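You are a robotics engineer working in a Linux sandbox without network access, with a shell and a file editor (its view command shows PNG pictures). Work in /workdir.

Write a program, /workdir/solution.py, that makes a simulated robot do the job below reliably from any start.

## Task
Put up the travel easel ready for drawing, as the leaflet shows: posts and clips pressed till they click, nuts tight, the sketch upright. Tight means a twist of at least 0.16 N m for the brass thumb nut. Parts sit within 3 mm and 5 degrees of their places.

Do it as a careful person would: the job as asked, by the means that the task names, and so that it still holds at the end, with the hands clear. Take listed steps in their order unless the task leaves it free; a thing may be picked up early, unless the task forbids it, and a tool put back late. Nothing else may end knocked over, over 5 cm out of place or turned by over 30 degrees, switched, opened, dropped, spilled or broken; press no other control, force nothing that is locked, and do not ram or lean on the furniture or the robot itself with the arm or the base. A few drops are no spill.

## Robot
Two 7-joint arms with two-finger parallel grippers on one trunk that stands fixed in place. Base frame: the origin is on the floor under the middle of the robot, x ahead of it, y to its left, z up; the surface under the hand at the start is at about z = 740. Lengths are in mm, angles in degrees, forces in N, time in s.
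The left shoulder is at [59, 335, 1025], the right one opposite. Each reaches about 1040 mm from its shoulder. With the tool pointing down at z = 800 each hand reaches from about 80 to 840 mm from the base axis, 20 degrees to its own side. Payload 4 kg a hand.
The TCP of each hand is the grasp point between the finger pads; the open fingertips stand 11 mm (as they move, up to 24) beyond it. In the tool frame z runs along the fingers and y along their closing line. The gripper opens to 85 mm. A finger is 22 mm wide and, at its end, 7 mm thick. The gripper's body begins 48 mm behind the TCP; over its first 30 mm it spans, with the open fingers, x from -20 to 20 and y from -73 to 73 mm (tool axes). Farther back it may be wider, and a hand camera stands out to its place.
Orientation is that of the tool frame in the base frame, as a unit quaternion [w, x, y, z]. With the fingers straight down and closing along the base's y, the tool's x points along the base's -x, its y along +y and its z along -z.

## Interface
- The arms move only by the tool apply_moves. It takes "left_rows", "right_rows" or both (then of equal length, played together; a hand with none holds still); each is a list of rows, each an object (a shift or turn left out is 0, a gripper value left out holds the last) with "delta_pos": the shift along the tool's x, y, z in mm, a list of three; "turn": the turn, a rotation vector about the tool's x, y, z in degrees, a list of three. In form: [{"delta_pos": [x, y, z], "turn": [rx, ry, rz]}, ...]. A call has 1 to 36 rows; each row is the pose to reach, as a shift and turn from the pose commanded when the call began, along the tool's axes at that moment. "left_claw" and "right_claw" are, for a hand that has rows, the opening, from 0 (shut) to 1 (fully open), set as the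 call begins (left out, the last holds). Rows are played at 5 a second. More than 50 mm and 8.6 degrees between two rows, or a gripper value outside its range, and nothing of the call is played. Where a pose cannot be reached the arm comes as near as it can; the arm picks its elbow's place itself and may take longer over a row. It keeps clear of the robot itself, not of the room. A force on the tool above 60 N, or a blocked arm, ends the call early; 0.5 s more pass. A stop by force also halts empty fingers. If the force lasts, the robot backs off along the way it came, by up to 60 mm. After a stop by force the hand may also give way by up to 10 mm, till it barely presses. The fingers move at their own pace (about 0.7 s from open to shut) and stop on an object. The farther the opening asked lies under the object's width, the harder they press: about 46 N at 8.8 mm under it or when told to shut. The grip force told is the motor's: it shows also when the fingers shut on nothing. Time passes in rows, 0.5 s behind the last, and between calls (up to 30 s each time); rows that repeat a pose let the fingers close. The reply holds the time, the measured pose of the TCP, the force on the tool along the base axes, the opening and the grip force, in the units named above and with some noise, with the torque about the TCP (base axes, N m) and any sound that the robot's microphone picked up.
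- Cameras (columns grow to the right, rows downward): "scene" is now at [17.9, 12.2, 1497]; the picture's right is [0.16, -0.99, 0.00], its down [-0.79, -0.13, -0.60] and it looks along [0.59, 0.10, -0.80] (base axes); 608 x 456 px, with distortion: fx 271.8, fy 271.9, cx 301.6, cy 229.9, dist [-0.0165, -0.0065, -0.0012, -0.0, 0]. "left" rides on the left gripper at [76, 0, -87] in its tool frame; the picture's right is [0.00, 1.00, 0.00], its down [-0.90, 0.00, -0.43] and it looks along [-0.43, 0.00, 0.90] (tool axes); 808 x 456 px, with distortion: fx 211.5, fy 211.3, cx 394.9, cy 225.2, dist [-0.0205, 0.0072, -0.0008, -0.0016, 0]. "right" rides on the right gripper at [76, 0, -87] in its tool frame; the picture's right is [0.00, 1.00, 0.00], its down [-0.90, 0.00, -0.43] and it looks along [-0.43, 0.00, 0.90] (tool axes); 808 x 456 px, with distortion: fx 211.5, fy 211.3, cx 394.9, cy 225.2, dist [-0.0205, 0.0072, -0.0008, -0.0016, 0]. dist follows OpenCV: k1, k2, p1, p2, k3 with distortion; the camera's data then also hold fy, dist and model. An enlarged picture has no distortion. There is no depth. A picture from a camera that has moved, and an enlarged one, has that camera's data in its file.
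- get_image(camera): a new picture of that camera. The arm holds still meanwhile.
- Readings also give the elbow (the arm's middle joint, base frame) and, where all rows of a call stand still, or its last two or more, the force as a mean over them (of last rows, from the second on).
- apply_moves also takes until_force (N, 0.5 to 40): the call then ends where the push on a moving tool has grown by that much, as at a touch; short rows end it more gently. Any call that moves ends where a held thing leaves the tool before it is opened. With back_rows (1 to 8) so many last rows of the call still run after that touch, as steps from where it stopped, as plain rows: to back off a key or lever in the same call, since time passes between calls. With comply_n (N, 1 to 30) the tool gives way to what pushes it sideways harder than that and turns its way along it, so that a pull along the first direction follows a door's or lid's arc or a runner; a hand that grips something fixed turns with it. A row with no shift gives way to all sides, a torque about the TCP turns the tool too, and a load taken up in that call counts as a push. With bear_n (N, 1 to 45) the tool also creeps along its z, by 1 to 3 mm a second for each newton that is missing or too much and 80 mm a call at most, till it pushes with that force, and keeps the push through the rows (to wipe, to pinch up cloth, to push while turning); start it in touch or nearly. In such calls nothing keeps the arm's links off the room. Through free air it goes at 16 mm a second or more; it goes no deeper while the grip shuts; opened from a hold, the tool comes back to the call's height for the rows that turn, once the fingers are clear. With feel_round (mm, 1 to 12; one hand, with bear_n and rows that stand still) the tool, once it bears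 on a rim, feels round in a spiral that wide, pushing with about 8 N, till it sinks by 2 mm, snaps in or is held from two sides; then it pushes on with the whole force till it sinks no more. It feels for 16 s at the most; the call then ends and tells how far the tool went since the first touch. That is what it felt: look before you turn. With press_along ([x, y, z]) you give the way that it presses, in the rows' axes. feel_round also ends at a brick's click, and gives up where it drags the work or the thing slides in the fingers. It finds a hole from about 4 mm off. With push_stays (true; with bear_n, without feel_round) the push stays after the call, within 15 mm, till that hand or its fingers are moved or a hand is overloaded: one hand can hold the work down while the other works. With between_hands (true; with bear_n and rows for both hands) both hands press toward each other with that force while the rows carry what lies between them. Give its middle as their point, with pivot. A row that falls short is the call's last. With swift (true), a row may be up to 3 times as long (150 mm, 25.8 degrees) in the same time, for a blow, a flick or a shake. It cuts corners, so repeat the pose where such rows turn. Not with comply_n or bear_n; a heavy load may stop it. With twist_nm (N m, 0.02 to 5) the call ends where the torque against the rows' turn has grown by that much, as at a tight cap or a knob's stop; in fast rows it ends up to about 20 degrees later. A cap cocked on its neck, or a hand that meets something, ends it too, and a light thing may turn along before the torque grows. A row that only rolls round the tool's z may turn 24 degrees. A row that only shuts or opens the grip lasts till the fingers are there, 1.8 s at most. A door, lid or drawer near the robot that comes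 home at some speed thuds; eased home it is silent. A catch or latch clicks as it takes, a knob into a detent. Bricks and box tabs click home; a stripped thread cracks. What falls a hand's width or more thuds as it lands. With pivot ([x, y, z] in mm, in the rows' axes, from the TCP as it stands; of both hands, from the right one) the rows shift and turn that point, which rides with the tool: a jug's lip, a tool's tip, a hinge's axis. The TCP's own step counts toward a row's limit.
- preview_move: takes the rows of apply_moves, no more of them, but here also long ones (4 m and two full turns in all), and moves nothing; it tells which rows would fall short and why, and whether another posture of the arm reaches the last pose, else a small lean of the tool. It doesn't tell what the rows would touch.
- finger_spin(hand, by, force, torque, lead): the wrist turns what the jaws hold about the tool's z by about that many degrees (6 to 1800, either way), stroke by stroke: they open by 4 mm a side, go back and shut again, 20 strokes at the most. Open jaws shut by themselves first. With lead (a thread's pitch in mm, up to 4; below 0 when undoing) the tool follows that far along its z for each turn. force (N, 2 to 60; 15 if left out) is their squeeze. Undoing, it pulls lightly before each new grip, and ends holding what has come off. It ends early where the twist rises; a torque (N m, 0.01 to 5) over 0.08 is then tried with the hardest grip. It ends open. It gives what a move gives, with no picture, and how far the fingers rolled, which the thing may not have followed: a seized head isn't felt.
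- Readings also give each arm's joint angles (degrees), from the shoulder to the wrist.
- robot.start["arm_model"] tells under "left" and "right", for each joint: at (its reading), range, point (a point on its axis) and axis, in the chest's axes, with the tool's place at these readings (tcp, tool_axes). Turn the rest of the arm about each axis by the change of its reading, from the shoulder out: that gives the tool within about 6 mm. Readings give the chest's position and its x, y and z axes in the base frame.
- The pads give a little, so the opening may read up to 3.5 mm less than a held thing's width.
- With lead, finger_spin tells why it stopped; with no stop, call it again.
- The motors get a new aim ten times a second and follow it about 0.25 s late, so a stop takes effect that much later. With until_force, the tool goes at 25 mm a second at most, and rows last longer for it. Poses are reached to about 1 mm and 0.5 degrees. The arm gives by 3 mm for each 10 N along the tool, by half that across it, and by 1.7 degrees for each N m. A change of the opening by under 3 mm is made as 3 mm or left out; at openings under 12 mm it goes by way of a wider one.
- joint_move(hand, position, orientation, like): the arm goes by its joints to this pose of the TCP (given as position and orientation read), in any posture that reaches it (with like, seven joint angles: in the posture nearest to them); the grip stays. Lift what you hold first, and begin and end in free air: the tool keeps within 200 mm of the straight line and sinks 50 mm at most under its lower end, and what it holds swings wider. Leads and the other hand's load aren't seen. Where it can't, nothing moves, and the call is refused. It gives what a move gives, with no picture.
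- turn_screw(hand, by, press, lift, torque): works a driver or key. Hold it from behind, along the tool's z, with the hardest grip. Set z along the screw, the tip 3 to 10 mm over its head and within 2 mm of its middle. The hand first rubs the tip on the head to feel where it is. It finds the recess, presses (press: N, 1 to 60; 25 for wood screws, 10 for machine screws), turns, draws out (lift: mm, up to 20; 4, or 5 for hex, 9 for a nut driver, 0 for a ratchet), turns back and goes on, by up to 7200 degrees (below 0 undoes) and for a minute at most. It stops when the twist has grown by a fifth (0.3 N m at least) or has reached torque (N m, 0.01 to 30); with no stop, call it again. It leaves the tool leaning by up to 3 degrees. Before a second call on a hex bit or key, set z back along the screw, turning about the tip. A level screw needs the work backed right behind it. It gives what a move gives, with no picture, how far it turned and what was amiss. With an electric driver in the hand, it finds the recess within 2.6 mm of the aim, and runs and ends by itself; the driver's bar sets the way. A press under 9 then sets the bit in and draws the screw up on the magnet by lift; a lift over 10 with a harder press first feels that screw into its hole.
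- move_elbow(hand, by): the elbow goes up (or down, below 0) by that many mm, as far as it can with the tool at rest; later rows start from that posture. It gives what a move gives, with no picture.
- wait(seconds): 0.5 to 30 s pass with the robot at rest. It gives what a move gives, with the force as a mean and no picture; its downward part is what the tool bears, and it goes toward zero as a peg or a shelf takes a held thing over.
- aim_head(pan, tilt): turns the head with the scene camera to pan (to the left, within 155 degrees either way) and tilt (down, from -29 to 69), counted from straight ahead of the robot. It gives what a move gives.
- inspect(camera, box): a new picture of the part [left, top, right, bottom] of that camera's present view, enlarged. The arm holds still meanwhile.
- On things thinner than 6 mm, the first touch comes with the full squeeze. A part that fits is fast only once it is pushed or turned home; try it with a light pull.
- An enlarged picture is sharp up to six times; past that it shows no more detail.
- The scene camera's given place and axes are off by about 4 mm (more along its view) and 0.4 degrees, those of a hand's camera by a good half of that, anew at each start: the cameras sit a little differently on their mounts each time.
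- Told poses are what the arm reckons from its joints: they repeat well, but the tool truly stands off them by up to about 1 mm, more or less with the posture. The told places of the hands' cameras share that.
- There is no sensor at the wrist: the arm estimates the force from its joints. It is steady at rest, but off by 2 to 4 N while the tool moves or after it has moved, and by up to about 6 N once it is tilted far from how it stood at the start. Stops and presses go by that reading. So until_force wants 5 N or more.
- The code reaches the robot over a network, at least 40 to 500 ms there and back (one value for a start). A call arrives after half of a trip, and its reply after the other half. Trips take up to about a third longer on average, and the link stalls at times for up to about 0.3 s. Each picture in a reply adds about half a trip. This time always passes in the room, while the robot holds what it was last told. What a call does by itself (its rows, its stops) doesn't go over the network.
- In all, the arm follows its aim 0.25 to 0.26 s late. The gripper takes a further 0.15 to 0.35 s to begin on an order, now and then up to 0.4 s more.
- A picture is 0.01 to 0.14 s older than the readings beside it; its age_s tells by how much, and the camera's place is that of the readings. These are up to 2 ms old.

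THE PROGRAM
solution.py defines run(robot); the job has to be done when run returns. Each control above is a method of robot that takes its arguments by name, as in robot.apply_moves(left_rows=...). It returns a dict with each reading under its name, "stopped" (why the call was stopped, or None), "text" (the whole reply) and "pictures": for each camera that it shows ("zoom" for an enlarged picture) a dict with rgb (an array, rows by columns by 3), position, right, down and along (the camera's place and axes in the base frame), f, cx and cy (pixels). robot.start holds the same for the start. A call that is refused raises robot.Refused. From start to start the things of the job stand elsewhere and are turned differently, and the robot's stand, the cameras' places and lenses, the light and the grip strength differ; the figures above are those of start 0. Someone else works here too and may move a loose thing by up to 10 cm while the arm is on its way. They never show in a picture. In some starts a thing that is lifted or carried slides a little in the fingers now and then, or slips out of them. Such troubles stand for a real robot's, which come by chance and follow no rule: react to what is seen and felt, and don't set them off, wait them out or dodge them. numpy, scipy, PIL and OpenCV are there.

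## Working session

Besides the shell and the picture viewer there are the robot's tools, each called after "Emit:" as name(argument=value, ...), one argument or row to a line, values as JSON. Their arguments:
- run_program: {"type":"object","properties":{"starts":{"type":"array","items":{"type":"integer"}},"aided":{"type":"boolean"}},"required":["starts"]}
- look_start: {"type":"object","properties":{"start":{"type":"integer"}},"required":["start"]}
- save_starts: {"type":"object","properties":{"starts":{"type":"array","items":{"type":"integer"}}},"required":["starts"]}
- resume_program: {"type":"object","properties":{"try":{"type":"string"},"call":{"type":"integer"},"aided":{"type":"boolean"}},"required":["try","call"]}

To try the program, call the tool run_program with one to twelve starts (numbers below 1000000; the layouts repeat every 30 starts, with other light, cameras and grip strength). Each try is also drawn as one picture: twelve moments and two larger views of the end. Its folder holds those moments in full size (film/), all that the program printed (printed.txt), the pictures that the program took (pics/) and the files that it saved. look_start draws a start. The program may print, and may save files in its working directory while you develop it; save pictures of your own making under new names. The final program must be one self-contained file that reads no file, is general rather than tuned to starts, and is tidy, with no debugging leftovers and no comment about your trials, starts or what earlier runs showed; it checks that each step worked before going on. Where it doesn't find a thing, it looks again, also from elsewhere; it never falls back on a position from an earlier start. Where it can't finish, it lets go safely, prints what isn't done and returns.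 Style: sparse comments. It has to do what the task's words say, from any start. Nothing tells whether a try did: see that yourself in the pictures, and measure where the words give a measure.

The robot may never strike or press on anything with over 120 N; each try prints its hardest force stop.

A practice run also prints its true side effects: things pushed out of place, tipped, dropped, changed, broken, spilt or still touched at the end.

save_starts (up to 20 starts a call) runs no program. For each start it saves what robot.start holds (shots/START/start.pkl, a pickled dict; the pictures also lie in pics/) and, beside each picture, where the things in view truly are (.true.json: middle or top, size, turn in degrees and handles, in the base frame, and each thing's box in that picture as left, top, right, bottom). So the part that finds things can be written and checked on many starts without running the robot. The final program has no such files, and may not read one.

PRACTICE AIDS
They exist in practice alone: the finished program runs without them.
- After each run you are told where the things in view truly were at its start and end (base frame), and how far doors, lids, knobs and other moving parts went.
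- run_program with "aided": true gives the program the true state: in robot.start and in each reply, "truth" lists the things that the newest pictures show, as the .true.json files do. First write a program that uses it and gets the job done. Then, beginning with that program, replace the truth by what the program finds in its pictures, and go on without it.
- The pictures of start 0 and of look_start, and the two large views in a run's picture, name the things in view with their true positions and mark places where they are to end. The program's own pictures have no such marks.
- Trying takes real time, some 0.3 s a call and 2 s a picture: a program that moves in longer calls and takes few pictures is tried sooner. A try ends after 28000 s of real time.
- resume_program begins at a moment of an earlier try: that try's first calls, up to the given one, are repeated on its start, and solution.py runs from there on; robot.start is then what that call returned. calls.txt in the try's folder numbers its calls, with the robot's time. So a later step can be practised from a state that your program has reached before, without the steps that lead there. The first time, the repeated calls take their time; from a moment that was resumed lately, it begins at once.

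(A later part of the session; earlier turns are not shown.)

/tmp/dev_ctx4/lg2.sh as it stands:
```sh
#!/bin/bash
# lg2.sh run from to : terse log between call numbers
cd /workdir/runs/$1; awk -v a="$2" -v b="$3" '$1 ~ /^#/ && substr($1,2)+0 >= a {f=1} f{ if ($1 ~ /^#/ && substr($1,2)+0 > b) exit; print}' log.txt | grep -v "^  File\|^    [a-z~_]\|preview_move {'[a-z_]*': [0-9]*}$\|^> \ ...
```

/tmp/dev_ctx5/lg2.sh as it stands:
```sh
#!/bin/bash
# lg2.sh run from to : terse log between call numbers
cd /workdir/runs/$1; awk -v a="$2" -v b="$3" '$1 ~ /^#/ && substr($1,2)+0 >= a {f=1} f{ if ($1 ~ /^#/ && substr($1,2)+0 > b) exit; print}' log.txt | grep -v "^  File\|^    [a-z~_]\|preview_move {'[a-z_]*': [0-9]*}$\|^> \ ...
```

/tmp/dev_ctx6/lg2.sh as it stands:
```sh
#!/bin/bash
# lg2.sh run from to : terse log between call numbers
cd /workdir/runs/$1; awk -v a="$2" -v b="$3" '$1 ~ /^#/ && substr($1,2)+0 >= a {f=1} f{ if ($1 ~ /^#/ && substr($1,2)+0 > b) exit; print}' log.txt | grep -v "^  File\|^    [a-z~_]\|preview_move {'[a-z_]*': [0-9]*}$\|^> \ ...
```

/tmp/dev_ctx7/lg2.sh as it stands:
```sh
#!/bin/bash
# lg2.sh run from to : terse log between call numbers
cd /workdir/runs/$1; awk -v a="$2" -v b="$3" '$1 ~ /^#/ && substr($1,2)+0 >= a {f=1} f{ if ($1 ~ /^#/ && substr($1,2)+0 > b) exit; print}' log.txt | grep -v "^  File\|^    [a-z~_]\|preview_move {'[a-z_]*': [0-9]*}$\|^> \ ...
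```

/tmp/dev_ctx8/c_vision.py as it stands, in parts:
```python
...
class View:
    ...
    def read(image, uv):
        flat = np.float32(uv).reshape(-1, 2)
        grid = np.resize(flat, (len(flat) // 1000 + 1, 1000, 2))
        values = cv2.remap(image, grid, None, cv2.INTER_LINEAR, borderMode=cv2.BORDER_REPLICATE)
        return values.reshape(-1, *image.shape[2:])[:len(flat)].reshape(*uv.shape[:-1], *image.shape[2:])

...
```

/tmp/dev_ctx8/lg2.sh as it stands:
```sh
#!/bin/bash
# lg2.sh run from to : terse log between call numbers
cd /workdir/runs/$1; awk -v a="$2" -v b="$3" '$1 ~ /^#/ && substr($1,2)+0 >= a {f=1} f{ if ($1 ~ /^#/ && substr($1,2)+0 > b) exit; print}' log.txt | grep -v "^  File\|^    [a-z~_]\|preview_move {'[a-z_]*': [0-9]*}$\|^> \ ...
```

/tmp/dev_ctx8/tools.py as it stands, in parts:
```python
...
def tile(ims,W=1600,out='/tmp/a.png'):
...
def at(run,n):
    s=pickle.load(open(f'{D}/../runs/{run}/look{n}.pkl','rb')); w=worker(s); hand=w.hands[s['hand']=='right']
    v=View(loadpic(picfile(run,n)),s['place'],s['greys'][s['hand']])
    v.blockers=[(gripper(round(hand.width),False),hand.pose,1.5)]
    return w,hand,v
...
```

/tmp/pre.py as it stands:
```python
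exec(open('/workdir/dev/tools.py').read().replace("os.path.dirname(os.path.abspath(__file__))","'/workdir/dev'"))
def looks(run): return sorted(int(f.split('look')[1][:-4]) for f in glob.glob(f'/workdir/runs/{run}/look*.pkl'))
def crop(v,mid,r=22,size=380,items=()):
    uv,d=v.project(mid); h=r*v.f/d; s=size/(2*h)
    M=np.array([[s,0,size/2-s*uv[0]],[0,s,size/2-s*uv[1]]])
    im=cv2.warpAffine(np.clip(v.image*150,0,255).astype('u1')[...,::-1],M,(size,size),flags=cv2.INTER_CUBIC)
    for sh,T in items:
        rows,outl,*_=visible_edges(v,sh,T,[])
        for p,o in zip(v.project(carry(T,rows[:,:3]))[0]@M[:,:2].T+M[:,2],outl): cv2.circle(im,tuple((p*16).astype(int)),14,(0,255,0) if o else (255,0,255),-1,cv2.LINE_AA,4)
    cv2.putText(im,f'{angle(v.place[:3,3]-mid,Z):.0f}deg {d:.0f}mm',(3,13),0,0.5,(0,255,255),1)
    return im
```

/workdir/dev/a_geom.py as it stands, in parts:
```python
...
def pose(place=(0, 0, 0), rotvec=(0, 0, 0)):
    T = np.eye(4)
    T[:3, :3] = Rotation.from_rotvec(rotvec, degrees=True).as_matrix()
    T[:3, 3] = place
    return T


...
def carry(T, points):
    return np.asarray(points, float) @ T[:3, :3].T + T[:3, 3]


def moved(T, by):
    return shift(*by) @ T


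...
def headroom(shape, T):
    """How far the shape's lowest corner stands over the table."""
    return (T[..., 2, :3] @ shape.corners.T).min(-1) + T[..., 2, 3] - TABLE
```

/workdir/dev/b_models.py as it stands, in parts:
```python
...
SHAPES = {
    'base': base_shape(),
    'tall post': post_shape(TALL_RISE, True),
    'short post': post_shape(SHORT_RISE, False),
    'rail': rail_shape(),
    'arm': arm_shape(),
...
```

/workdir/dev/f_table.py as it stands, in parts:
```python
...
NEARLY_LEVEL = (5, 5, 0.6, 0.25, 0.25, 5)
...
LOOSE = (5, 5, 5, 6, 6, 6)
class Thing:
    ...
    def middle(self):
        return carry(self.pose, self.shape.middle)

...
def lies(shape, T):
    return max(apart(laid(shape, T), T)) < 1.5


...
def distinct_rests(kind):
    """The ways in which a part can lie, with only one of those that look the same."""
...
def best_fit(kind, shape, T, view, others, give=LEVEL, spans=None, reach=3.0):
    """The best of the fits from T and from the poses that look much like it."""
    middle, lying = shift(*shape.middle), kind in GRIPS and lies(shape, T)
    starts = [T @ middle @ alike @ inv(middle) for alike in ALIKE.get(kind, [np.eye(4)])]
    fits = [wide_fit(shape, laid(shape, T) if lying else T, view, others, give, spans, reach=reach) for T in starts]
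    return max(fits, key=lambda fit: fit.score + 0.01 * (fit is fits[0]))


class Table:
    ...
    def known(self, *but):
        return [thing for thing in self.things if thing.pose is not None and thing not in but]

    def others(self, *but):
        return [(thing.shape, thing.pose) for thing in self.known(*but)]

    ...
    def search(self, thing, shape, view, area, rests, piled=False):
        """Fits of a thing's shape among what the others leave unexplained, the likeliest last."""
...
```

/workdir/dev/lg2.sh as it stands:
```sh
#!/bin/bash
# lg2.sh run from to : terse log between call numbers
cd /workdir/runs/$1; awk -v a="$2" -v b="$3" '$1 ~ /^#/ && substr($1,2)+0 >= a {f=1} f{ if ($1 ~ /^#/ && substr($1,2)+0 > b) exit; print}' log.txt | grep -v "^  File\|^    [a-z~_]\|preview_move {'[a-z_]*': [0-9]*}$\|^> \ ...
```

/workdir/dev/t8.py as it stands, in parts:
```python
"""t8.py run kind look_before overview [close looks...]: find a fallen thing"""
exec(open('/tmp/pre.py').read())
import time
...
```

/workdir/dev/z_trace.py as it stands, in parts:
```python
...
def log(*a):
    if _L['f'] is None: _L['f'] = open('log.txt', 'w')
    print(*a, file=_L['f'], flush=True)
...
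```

```bash
cd /workdir/runs; cat > /tmp/j.py <<'E'
import re,glob,collections
import numpy as np
for run in sorted(glob.glob('/workdir/runs/02[3-7]_*')):
    J=[]
    for l in open(run+'/log.txt'):
        m=re.search(r"#(\d+) (\w+) .*?(left|right).* p\[([-0-9,.]+)\].* j\[([-0-9,]+)\]",l)
        if m: J.append((int(m[1]),m[2][:5],m[3][0],[round(float(x)) for x in m[4].split(',')],[int(x) for x in m[5].split(',')]))
    last=-99
    for k,(n,c,h,p,j) in enumerate(J):
        if (abs(j[2])>80 or j[5]<-30) and k-last>12:
            print(run[14:],h,' | '.join(f'#{n} {c} {p} {j}'.replace(', ',',') for n,c,hh,p,j in J[max(k-3,0):k+2] if hh==h))
        if abs(j[2])>80 or j[5]<-30: last=k
E
python /tmp/j.py
```

```text
023_start10 r #131 apply [573,130,765] [75,63,31,86,43,18,-103] | #132 apply [573,130,765] [75,63,31,86,43,18,-103] | #133 apply [573,129,800] [74,58,30,86,42,21,-100] | #135 apply [529,42,844] [68,46,51,114,73,-40,24] | #136 apply [495,-26,822] [47,56,54,115,80,-81,144]
023_start8 r #131 apply [397,16,793] [-15,62,-53,122,158,3,100] | #132 apply [397,16,792] [-15,62,-53,122,158,3,100] | #133 apply [398,-34,841] [-24,53,-55,125,154,-7,103] | #138 apply [397,-34,1030] [-32,22,-58,112,146,-42,91] | #139 joint [400,-570,1030] [-37,16,-2,90,0,74,26]
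024_start13 r #443 apply [776,-327,767] [-2,57,-10,95,143,21,34] | #444 apply [776,-327,767] [-2,57,-10,95,143,21,34] | #445 apply [775,-327,802] [-1,52,-6,96,139,17,36] | #448 apply [649,-257,781] [-2,62,20,71,121,-74,-46] | #449 apply [650,-258,780] [-2,62,20,71,121,-75,-46]
024_start17 r #117 apply [558,130,765] [76,62,31,87,44,19,-106] | #118 apply [557,130,800] [75,58,29,88,44,22,-102] | #120 apply [524,70,844] [60,41,33,110,79,-26,21] | #121 apply [497,23,822] [41,50,35,109,86,-65,141] | #123 apply [498,23,811] [40,51,34,109,84,-65,143]
027_start31 l #1236 apply [603,306,964] [-19,39,-26,71,1,73,89] | #1240 apply [556,342,883] [2,26,12,110,-29,30,-36] | #1241 apply [524,366,826] [-40,39,-46,130,-63,-25,-103] | #1244 apply [424,535,1001] [-79,56,-103,98,-124,-92,116] | #1245 apply [401,570,1030] [-79,57,-106,90,-124,-104,151]
027_start33 r #661 apply [400,-571,1030] [-46,17,-14,90,4,74,22] | #670 apply [758,-318,962] [-5,48,-14,52,12,67,-7] | #674 apply [644,-326,828] [-28,46,-36,119,-32,-25,-111] | #675 apply [633,-326,815] [-36,54,-46,123,-28,-36,-123] | #677 apply [661,-323,787] [-33,58,-43,118,-28,-36,-122]
027_start33 l #1023 apply [613,-76,785] [20,56,-2,90,-85,31,-54] | #1024 apply [613,-76,821] [22,52,-1,90,-80,33,-61] | #1026 apply [684,-50,784] [43,58,-1,83,-93,-30,61] | #1028 apply [685,-51,782] [40,58,-5,80,-101,-31,72] | #1029 apply [685,-51,773] [40,59,-4,81,-99,-30,69]
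027_start34 l #340 apply [260,-187,895] [8,59,-73,112,-106,-20,-12] | #341 apply [261,-186,927] [6,59,-79,111,-112,-26,-7] | #342 apply [261,-186,927] [6,58,-78,111,-111,-25,-8] | #344 apply [417,307,996] [-50,70,-118,101,-128,-100,88] | #346 apply [421,321,1001] [-50,69,-118,99,-127,-103,95]
```

```bash
cd /workdir/dev; bash lg2.sh 027_start33 371 520 170 | grep -v "^fits\|send_home\|^#.*claw: 1.0\|aim_head\|joint_move" | head -70
```

```text
#371 {R1, claw: 0.0} p[609.2,-142.5,907.4] F[1.8,0.3,0.1] w0.0 g31.4
DROP nut [ 610. -143.  888.]
RESULT 1 nut #346 [ 624 -138  747] up[ 0  0 10] ok 
=== lab nut 2 call 371 real 738
> find_lost 
> survey 
TRUTH [(384, [[383.0, -271.0, 746.0, 165.0], [624.0, -138.0, 751.0, 107.0]])] est [ 624. -138.  754.]
plan nut at [ 624. -138.  754.] up [ 98 -16  -8] cost 12.2 1.8s [(11, 120, L, 90, 1.6, 1.1), (120, 35, R, 30, 1.6, 0.7), (35, 17, R, 0, 0.0, 0.2)]
> take left nut   
#389 {L2} p[599.3,-45.4,855.5] F[-2.0,0.6,1.2] w85.2 g0.0
#392 {L5, claw: 0.4} p[611.4,-121.2,804.3] F[1.4,-0.8,0.6] w33.2 g0.1
#393 {L13, until_force: 9} p[618.4,-131.3,773.7] F[-0.5,-0.6,2.1] w33.2 g0.0
feel left -0.6
#394 {L1, claw: 0.0} p[619.9,-132.7,780.5] F[-2.0,1.0,7.0] w16.8 g39.0
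#395 {L1, claw: 0.4} p[619.8,-132.7,780.7] F[-0.9,0.1,0.4] w34.0 g0.1
#396 {L6} p[605.9,-109.2,839.7] F[-0.9,-1.3,-0.2] w34.0 g0.1
#397 {L2} p[607.5,-111.0,845.9] F[-0.6,0.2,0.2] w34.0 g0.1
! take: the nut did not come between the fingers
> find_lost 
> survey 
#400 {L2} p[418.6,508.0,1013.5] F[-1.2,-0.1,1.2] w85.2 g0.0
TRUTH [(412, [[383.0, -271.0, 746.0, 165.0], [627.0, -141.0, 751.0, 109.0]])] est [ 627. -142.  757.]
plan nut at [ 627. -142.  757.] up [ 99 -16   1] cost 12.2 1.8s [(11, 54, L, 90, 1.1, 1.0), (54, 35, R, 30, 2.1, 0.7), (35, 17, R, 0, 0.0, 0.2)]
> take left nut   
#417 {L2} p[613.8,-111.2,842.6] F[1.0,-1.4,2.3] w85.2 g0.0
took False 
plan nut at [ 630. -140.  752.] up [100   0   0] cost 9.9 2.4s [(0, 105, L, 45, 3.8, 2.4), (105, 17, R, 0, 0.0, 0.2)]
> take left nut   
#422 {L5, claw: 0.4} p[591.2,-153.3,790.9] F[0.3,-0.5,1.0] w33.5 g0.1
#423 {L13, until_force: 9} p[612.5,-146.9,768.7] F[-0.2,-1.0,1.4] w33.5 g0.0
feel left 0.4
#424 {L1, claw: 0.0} p[612.6,-147.1,769.1] F[-0.1,-1.2,1.6] w22.0 g38.8
#425 {L5} p[612.5,-147.0,804.4] F[1.0,0.1,0.1] w22.0 g38.5
took True [ 5.6 -0.1 30.1] r[-166.1   -0.3   68.8]
> lay_down left 
#427 {L20} p[656.3,-64.9,778.5] F[2.1,-1.8,2.0] w22.0 g38.6
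held [-4.1 -0.5 38.5] r[-169.1   -0.4   60.9]
#429 {L2} p[651.3,-55.9,775.7] F[1.1,-1.7,1.6] w22.0 g38.3
#430 {L7, until_force: 6} p[651.5,-55.6,765.9] F[0.5,0.1,3.1] w22.0 g38.5
feel left 0.3
#431 {L1, claw: 0.38} p[651.2,-55.7,765.4] F[0.3,-0.4,3.0] w32.0 g0.1
#432 {L6} p[629.4,-17.4,819.0] F[1.1,-2.1,1.3] w32.0 g0.1
plan nut at [665. -80. 747.] up [  0   0 100] cost 0.2 0.5s [(0, 17, R, 0, 0.0, 0.2)]
> take right nut   
took False 
plan nut at [659. -68. 747.] up [   0    0 -100] cost 15.6 6.8s [(4, 88, R, 30, 1.5, 2.9), (88, 287, L, 45, 1.6, 2.4), (287, 15, R, 0, 0.0, 0.2)]
> take right nut   
took False 
plan nut at [660. -73. 747.] up [  0   0 100] cost 0.2 0.8s [(0, 12, R, 0, 0.0, 0.2)]
> take right nut   
took False 
plan nut at [659. -69. 747.] up [   0    0 -100] cost 15.6 5.8s [(6, 88, R, 30, 1.5, 2.9), (88, 287, L, 45, 1.6, 2.4), (287, 15, R, 0, 0.0, 0.2)]
> take right nut   
#450 {R5, claw: 0.4} p[664.5,-93.4,794.6] F[1.5,-1.3,0.8] w34.0 g0.0
#451 {R13, until_force: 9} p[661.1,-78.8,765.8] F[1.5,0.2,0.8] w34.0 g0.1
feel left -0.2
#452 {R1, claw: 0.0} p[661.3,-78.8,766.1] F[1.7,0.3,0.9] w23.5 g38.9
#453 {R5} p[660.8,-78.6,801.6] F[1.6,0.3,-1.3] w23.5 g38.7
took True [-3.3 -0.2 17.1] r[ 0.4 30.3  0.3]
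> lay_down right 
#455 {R21} p[574.1,98.4,843.4] F[0.6,0.1,1.0] w23.5 g38.4
#456 {R7} p[559.6,124.8,776.3] F[-0.9,-0.6,-0.5] w23.5 g38.3
held [-3.1  0.  16.9] r[ 0.4 34.4  0.3]
#458 {R2} p[560.7,126.3,771.9] F[0.0,-0.3,0.5] w23.5 g39.0
#459 {R8, until_force: 6} p[559.8,126.1,764.3] F[0.7,-1.9,5.0] w23.5 g38.8
feel left 1.9
#460 {R1, claw: 0.39} p[559.7,126.1,764.2] F[1.2,-1.0,1.5] w33.2 g0.1
#461 {R6} p[559.0,68.5,802.3] F[0.2,0.3,0.7] w33.2 g0.1
plan nut at [560. 145. 752.] up [100   0   0] cost 7.6 5.7s [(0, 199, L, 45, 1.6, 2.4), (199, 15, R, 0, 0.0, 0.2)]
> take left nut   
```

```bash
cd /workdir/dev; bash lg2.sh 027_start32 380 440 170 | grep -v "^fits\|send_home\|^#.*claw: 1.0\|aim_head\|joint_move" | head -50
```

```text
#380 {R1, claw: 0.0} p[738.1,-243.2,902.2] F[2.2,1.1,-0.6] w0.0 g33.3
DROP nut [ 739. -245.  884.]
RESULT 0 nut #366 [ 730 -247  747] up[ 0  0 10] ok 
=== lab nut 1 call 380 real 1378
> find_lost 
> survey 
TRUTH [(394, [[737.0, -242.0, 746.0, -41.0], [415.0, -483.0, 746.0, -32.0]])] est [ 737. -242.  747.]
plan nut at [ 737. -242.  747.] up [  0   0 100] cost 0.4 0.5s [(0, 12, R, 0, 0.2, 0.2)]
> take right nut   
#398 {R5, claw: 0.4} p[736.6,-243.1,799.0] F[-0.3,0.9,1.5] w34.0 g0.1
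#399 {R13, until_force: 9} p[737.3,-243.3,766.8] F[1.8,0.4,1.4] w34.0 g0.0
feel left -0.0
#400 {R1, claw: 0.0} p[737.3,-243.3,766.7] F[1.7,0.4,1.4] w0.0 g34.9
#401 {R1, claw: 0.4} p[737.3,-243.3,766.7] F[1.7,0.4,1.5] w34.0 g0.1
#402 {R6} p[737.3,-243.8,836.9] F[1.3,-0.6,-0.3] w34.0 g0.2
! take: the nut did not come between the fingers
> find_lost 
> survey 
#420 {L2} p[935.4,441.3,959.5] F[-0.2,-0.3,-1.2] w85.3 g0.0
```

```bash
cd /workdir/dev; bash lg2.sh 027_start32 394 470 170 | grep -v "send_home\|aim_head\|joint_move" | head -60; cd ../runs/027_start32; ls v039* v04[0-4]*; cat > /tmp/x.py <<'E'
exec(open('/tmp/pre.py').read())
ims=[]
for n in [n for n in looks('027_start32') if 390<n<445]:
    w,h,v=at('027_start32',n); ims.append(crop(v,np.array([737,-243,747.]),40)); cv2.putText(ims[-1],str(n),(3,35),0,.6,(0,255,255))
for n in [n for n in looks('027_start33') if 380<n<452]:
    w,h,v=at('027_start33',n); t=[t for t in w.table.known() if t.kind=='nut' and t.middle[0]>500]
    m=t[0].middle if t else carry(h.pose@h.held,SHAPES['nut'].middle)
    ims.append(crop(v,m,25,300)); cv2.putText(ims[-1],str(n),(3,35),0,.6,(0,255,255))
tile(ims)
E
python /tmp/x.py
```

```text
#396 {R20, claw: 1.0} p[737.5,-242.8,836.7] F[-0.2,-0.5,2.4] w85.3 g0.1
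#398 {R5, claw: 0.4} p[736.6,-243.1,799.0] F[-0.3,0.9,1.5] w34.0 g0.1
#399 {R13, until_force: 9} p[737.3,-243.3,766.8] F[1.8,0.4,1.4] w34.0 g0.0
feel left -0.0
#400 {R1, claw: 0.0} p[737.3,-243.3,766.7] F[1.7,0.4,1.4] w0.0 g34.9
#401 {R1, claw: 0.4} p[737.3,-243.3,766.7] F[1.7,0.4,1.5] w34.0 g0.1
#402 {R6} p[737.3,-243.8,836.9] F[1.3,-0.6,-0.3] w34.0 g0.2
! take: the nut did not come between the fingers
fits 0.86/0.82 0.86/0.82 0.40/0.66 0.24/0.54 0.86/0.82 0.41/0.65 0.85/0.86 0.86/0.86 0.47/0.62 0.14/0.61 0.86/0.86 0.46/0.62 0.57/0.96 0.58/0.96
> find_lost 
> survey 
#404 {R15, claw: 1.0} p[398.5,-568.9,1029.1] F[-0.7,-0.9,0.5] w85.3 g0.0
#413 {R13, claw: 1.0} p[683.9,-266.7,957.5] F[0.1,0.2,2.5] w85.3 g0.2
#417 {R13, claw: 1.0} p[400.1,-570.9,1030.9] F[2.0,0.2,0.6] w85.3 g0.0
#419 {L16, claw: 1.0} p[935.6,441.2,962.5] F[0.5,-1.3,-2.8] w85.3 g0.0
#420 {L2} p[935.4,441.3,959.5] F[-0.2,-0.3,-1.2] w85.3 g0.0
#424 {L3, claw: 1.0} p[935.6,441.3,953.8] F[1.2,-0.1,-1.9] w85.3 g0.0
#427 {L16, claw: 1.0} p[399.5,568.3,1029.7] F[0.1,-0.6,-2.1] w85.3 g0.1
#429 {R13, claw: 1.0} p[660.6,-478.3,951.8] F[1.4,0.4,1.5] w85.3 g0.0
#432 {R10, claw: 1.0} p[709.1,-168.8,953.3] F[1.7,-1.6,1.6] w85.3 g0.0
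#435 {R15, claw: 1.0} p[399.1,-569.8,1029.4] F[3.1,1.4,2.4] w85.3 g0.1
#437 {L17, claw: 1.0} p[689.3,90.7,952.0] F[-1.2,1.5,-2.2] w85.3 g0.1
#440 {L16, claw: 1.0} p[711.0,448.8,952.2] F[0.7,0.0,-0.1] w85.3 g0.1
#443 {L21, claw: 1.0} p[433.2,-239.9,975.0] F[1.4,1.0,0.1] w85.3 g0.0
#444 {L8, claw: 1.0} p[360.6,-420.2,960.8] F[-0.8,0.7,-0.7] w85.3 g0.0
TRUTH [(445, [[655.0, -216.0, 746.0, -44.0], [415.0, -483.0, 746.0, -32.0]])] est [ 653. -217.  746.]
plan nut at [ 653. -217.  746.] up [  0   0 100] cost 0.2 0.5s [(0, 17, R, 0, 0.0, 0.2)]
> take right nut   
#447 {L21, claw: 1.0} p[474.3,242.6,1010.2] F[0.1,-1.5,-1.2] w85.3 g0.0
#448 {L14, claw: 1.0} p[400.9,569.9,1029.5] F[1.4,-0.2,-2.1] w85.3 g0.0
#450 {R19, claw: 1.0} p[653.5,-216.9,836.3] F[-0.8,0.2,-0.1] w85.3 g0.1
#452 {R5, claw: 0.4} p[654.3,-216.0,799.2] F[0.2,-0.5,2.0] w34.0 g0.2
#453 {R13, until_force: 9} p[655.5,-215.2,767.0] F[1.2,0.4,2.6] w34.0 g0.0
feel left 0.2
#454 {R1, claw: 0.0} p[655.5,-215.1,767.1] F[1.4,0.5,2.6] w23.5 g46.1
#455 {R5} p[655.0,-215.9,801.5] F[-1.2,1.1,-1.9] w0.0 g35.7 STOP  5 (right hand): the held thing left the tool;  | stopped in row 5 (right hand): the held thing left the 
! take: the nut slipped out
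fits 0.90/0.80 0.55/0.96 0.56/0.96 0.19/0.78 0.14/0.65 0.55/0.95 0.18/0.64 0.90/0.86 0.90/0.86 0.28/0.71 0.33/0.81 0.91/0.86 0.28/0.69 0.39/0.83
> find_lost 
> survey 
#457 {R19, claw: 1.0} p[400.2,-570.7,1029.7] F[0.1,1.0,0.7] w84.7 g0.0
#466 {R13, claw: 1.0} p[684.5,-266.4,953.8] F[-0.7,1.1,-0.2] w84.7 g0.0
#469 {R8, claw: 1.0} p[659.8,-478.1,952.0] F[-1.1,0.2,1.2] w84.7 g0.0
v0393_pre.jpg
v0394_pre.jpg
v0397_pre.jpg
v0414_pre.jpg
v0415_pre.jpg
v0421_pre.jpg
v0422_pre.jpg
v0425_pre.jpg
v0430_pre.jpg
v0433_pre.jpg
v0438_pre.jpg
v0441_pre.jpg
v0445_pre.jpg
```

View /tmp/a.png

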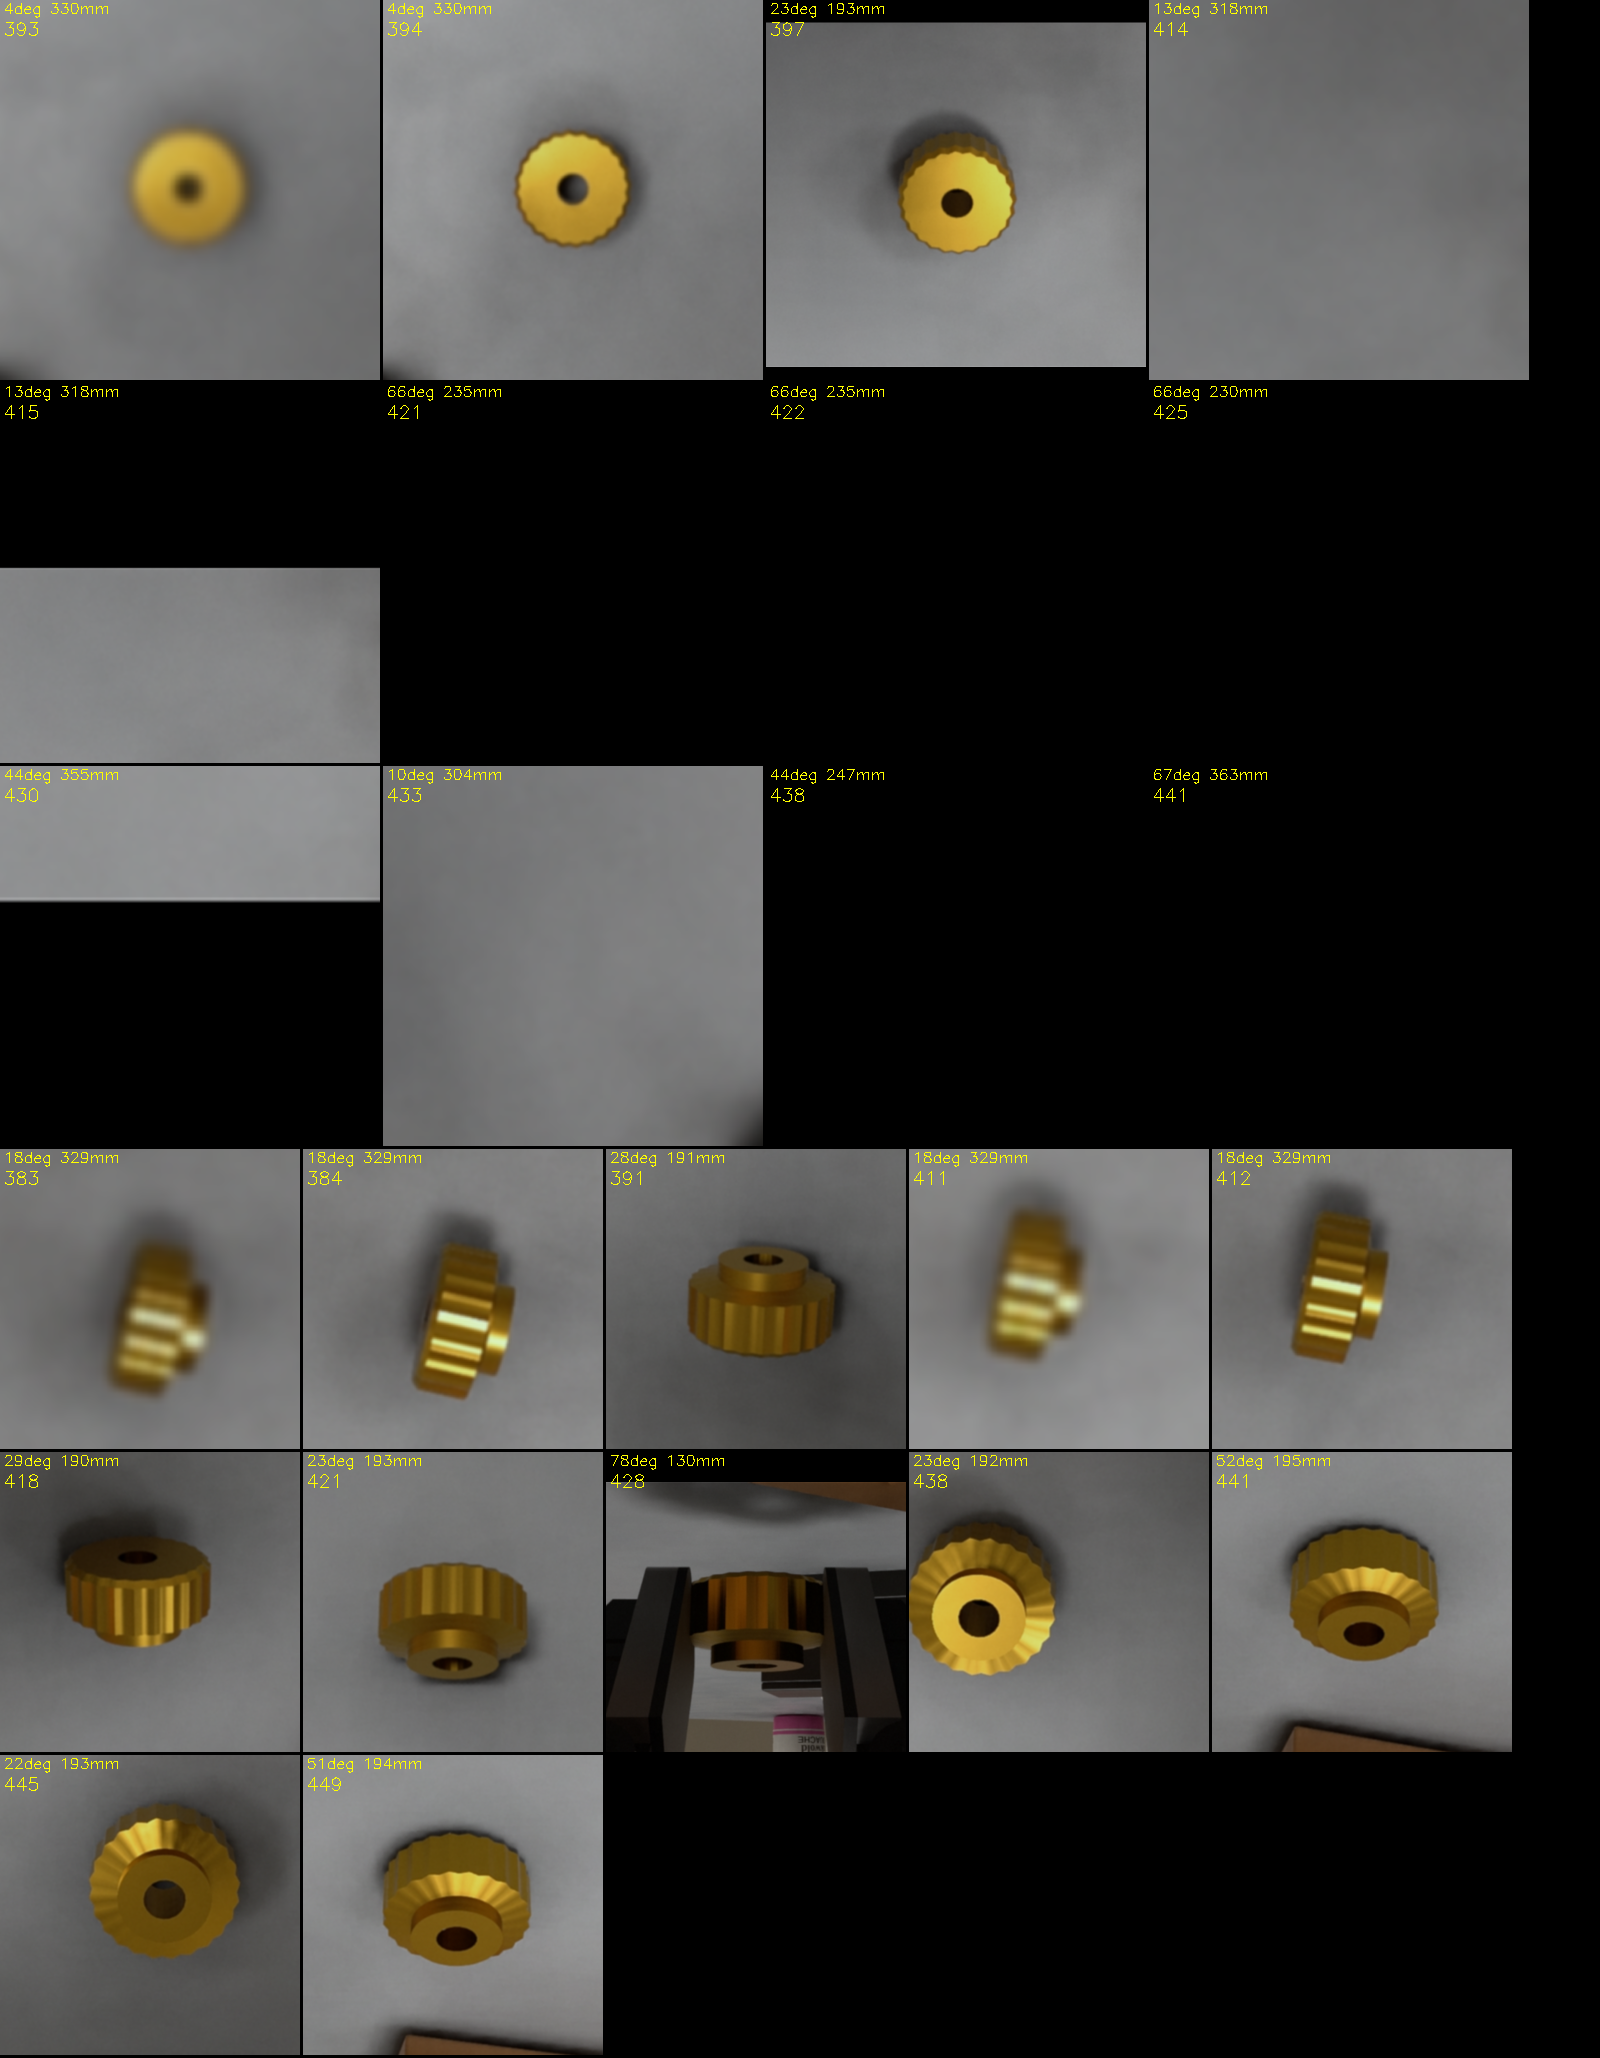

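```bash
cd /workdir/dev; cat > /tmp/x.py <<'E'
exec(open('/tmp/pre.py').read())
ims=[]
for n in [391,418,421,438,441,445,449]:
    w,h,v=at('027_start33',n); thing=[t for t in w.table.known() if t.kind=='nut' and t.middle[0]>500][0]
    self=w.table; shape=thing.shape; view=v
    give = NEARLY_LEVEL if lies(shape, thing.pose) else LOOSE
    fit = best_fit(thing.kind, shape, thing.pose, view, self.others(thing, thing.carrier), give,(21, 21, 0, 0, 0, 10))
    fits=[(fit,'first')]
    area, rests = np.add.outer(thing.middle[:2], (-50, 50)), distinct_rests(thing.kind)
    fits += [(r,'level') for r in self.search(thing, shape, view, area, rests)]
    rests = [moved(rest, Z * headroom(shape, thing.pose)) for rest in rests]
    fits += [(r,'piled') for r in self.search(thing, shape, view, area, rests, True)]
    print(n,thing.upset)
    for f,g in fits: print('  ',g,f'{f.support:.2f} {f.tint:.2f} ev {f.evidence:.0f}',f.pose[:3,2].round(2),carry(f.pose,shape.middle).round(1))
    for f,g in sorted(fits,key=lambda x:-x[0].evidence)[:2]: ims.append(crop(v,thing.middle,25,260,[(shape,f.pose)]))
tile(ims)
E
python /tmp/x.py
```

```text
391 True
   first 0.81 0.95 ev 84 [0.95 0.32 0.06] [ 622.7 -137.4  754.4]
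   piled 0.84 0.95 ev 89 [0.94 0.33 0.06] [ 622.7 -137.4  754.4]
418 True
   first 0.73 0.79 ev 84 [0.94 0.33 0.02] [ 627.1 -139.8  756. ]
   level 0.70 0.76 ev 80 [-0.94 -0.33 -0.  ] [ 630.4 -140.2  751.8]
   piled 0.75 0.75 ev 86 [-0.94 -0.33 -0.01] [ 631.6 -138.4  755.6]
421 True
   first 0.62 0.78 ev 73 [-0.95 -0.33  0.  ] [ 630.1 -140.2  752. ]
438 True
   first 0.87 0.86 ev 105 [0. 0. 1.] [660.4 -67.9 746.5]
   level 0.71 0.85 ev 71 [0.18 0.73 0.66] [660.8 -69.3 749.9]
   level 0.83 0.85 ev 100 [ 0. -0.  1.] [660.4 -67.8 746.5]
   level 0.83 0.97 ev 138 [-0. -0. -1.] [658.7 -68.4 746.5]
441 True
   first 0.75 0.94 ev 106 [-0. -0. -1.] [658.1 -67.9 746.4]
   level 0.76 0.94 ev 108 [ 0. -0. -1.] [658.3 -68.  746.5]
   level 0.85 0.85 ev 109 [ 0. -0.  1.] [660.  -73.1 746.5]
445 True
   first 0.85 0.92 ev 104 [0. 0. 1.] [657.9 -67.8 746.5]
   level 0.86 0.92 ev 105 [-0.  0.  1.] [657.9 -67.8 746.5]
   level 0.80 0.99 ev 126 [ 0. -0. -1.] [659.1 -68.9 746.5]
449 True
   first 0.76 0.93 ev 114 [-0. -0. -1.] [658.1 -67.8 746.3]
   level 0.74 0.91 ev 108 [-0. -0. -1.] [658.3 -68.  746.5]
   level 0.84 0.81 ev 106 [ 0. -0.  1.] [659.7 -73.1 746.5]
```

View /tmp/a.png

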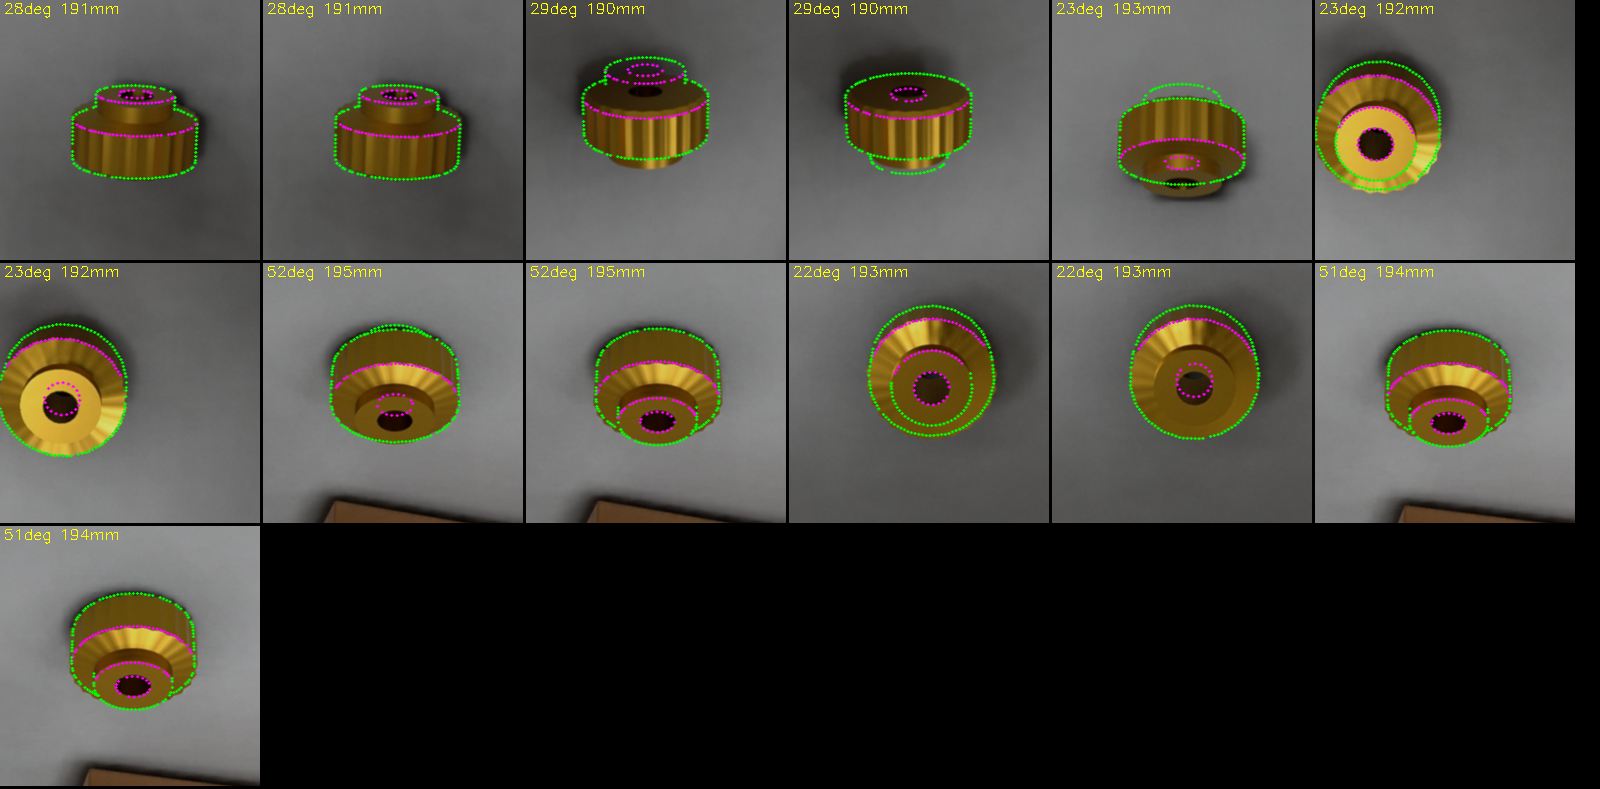

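```bash
cd /workdir/dev; cat t7.py t8.py ed.py build.py; cp -r /workdir/dev /tmp/dev_ctx9
```

```text
"""find everything in the first overview of each run; compare with state0"""
from tools import *
import time
for run in sys.argv[1:]:
    v=overview(run,overviews(run)[0]); w=worker(pickle.load(open(f'../runs/{run}/state0.pkl','rb')))
    v.place=v.place@inv(w.head_error)
    t=Table(); t0=time.time(); fits=[]
    t.find_lost(v); out=[]
    for x in t.things:
        if x.pose is None: out.append(f'{x.kind} MISSING'); continue
        ref=[o for o in w.table.known() if o.kind==x.kind]
        d=min([np.linalg.norm(o.middle-x.middle) for o in ref] or [999])
        f=Fit(x.shape,x.pose,v,t.others(x,x.carrier),(6,6,4,.5,.5,6),reach=6 if x.kind=="leaflet" else 2)
        if d>16 or f.score<0.6: out.append(f"{x.kind} {f.support:.2f}/{f.tint:.2f}"+(f' OFF {x.middle.round()[:2]}' if d>16 else ''))
    print(run,f'{time.time()-t0:.0f}s',', '.join(out),flush=True)
"""t8.py run kind look_before overview [close looks...]: find a fallen thing"""
exec(open('/tmp/pre.py').read())
import time
def case(run,kind,before,ov,closes=()):
    s=pickle.load(open(f'/workdir/runs/{run}/look{before}.pkl','rb')); w=worker(s)
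    t=next(x for x in w.table.things if x.kind==kind and x.pose is None or x.kind==kind and sum(y.kind==kind for y in w.table.things)==1); t.pose=None; t.upset=True; t.carrier=None
    p=stitch([loadpic(picfile(run,ov+k)) for k in range(6)]); v=View(p,camera_pose(p)@s['head'],s['greys']['scene'])
    t0=time.time(); w.table.find_lost(v); ims=[]
    print(run,kind,'head',None if t.pose is None else (t.middle.round(),t.pose[2,:3].round(2),lies(t.shape,t.pose)),f'{time.time()-t0:.0f}s')
    if t.pose is None: return ims,w,t
    ims.append(crop(v,t.middle,t.shape.radius+25,300,[(t.shape,t.pose)]))
    ok=0
    for n in looks(run):
        if n>ov and ok<2:
            s=pickle.load(open(f'/workdir/runs/{run}/look{n}.pkl','rb'))
            if angle(t.middle-s['place'][:3,3],s['place'][:3,2])>30 or np.linalg.norm(t.middle-s['place'][:3,3])>420: continue
            _,h,c=at(run,n)
            if not w.table.shows(c,t): continue
            t0=time.time(); keep=t.pose; r=w.table.measure(t,c); ok+=1
            if not r: t.pose=keep
            f=Fit(t.shape,t.pose,c,w.table.others(t),(.1,)*6,reach=1)
            print('   close',n,r,t.middle.round(1),t.pose[2,:3].round(2),lies(t.shape,t.pose),f'{f.support:.2f}/{f.tint:.2f} {time.time()-t0:.0f}s')
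            ims.append(crop(c,t.middle,t.shape.radius+25,300,[(t.shape,t.pose)]))
    return ims,w,t
if __name__=='__main__':
    ims=[]; keep={}
    for c in (('024_start13','pencil',548,552),('024_start16','clip',459,449),('024_start20','bottle',554,559),('024_start21','pencil',483,488),('024_start48','bottle',816,821),('024_start14','eraser',511,651),('024_start14','clip',403,407),('024_start48','nut',217,overviews('024_start48')[1])):
        try: i,w,t=case(*c); ims+=i; keep[c[:2]]=(_st(w) if 0 else None,t.pose)
        except StopIteration: print(c,'none lost')
    tile(ims,1830); pickle.dump(keep,open('/tmp/fallen.pkl','wb'))
def sub(f,a,b,n=1):
    s=open(f).read(); assert s.count(a)>=1,(f,a); open(f,'w').write(s.replace(a,b,n))
def between(f,a,b,new):
    s=open(f).read(); i=s.index(a); j=s.index(b,i) if b else len(s); open(f,'w').write(s[:i]+new+s[j:])
"""build.py final | dev [until] [run_dir first]"""
import sys, os, pickle, base64, zlib, glob
D=os.path.dirname(os.path.abspath(__file__))
src=''.join(open(f).read() for f in sorted(glob.glob(D+'/[a-j]_*.py')))
if sys.argv[1]!='final':
    until=int(sys.argv[2]) if len(sys.argv)>2 else 99
    resume,first='',0
    if len(sys.argv)>3:
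        first=int(sys.argv[4]); raw=open(f'{D}/../runs/{sys.argv[3]}/state{first}.pkl','rb').read()
        resume=base64.b64encode(zlib.compress(raw)).decode(); print('resume', sys.argv[3], 'call', pickle.loads(raw)['n'])
    src+=f"\nUNTIL, FIRST, RESUME = {until}, {first}, {resume!r}\n"+open(D+'/z_trace.py').read()
    if os.path.exists(D+'/y_extra.py'): src+=open(D+'/y_extra.py').read()
compile(src,'solution.py','exec')
open(D+'/../solution.py','w').write(src); print(len(src.splitlines()),'lines')
```

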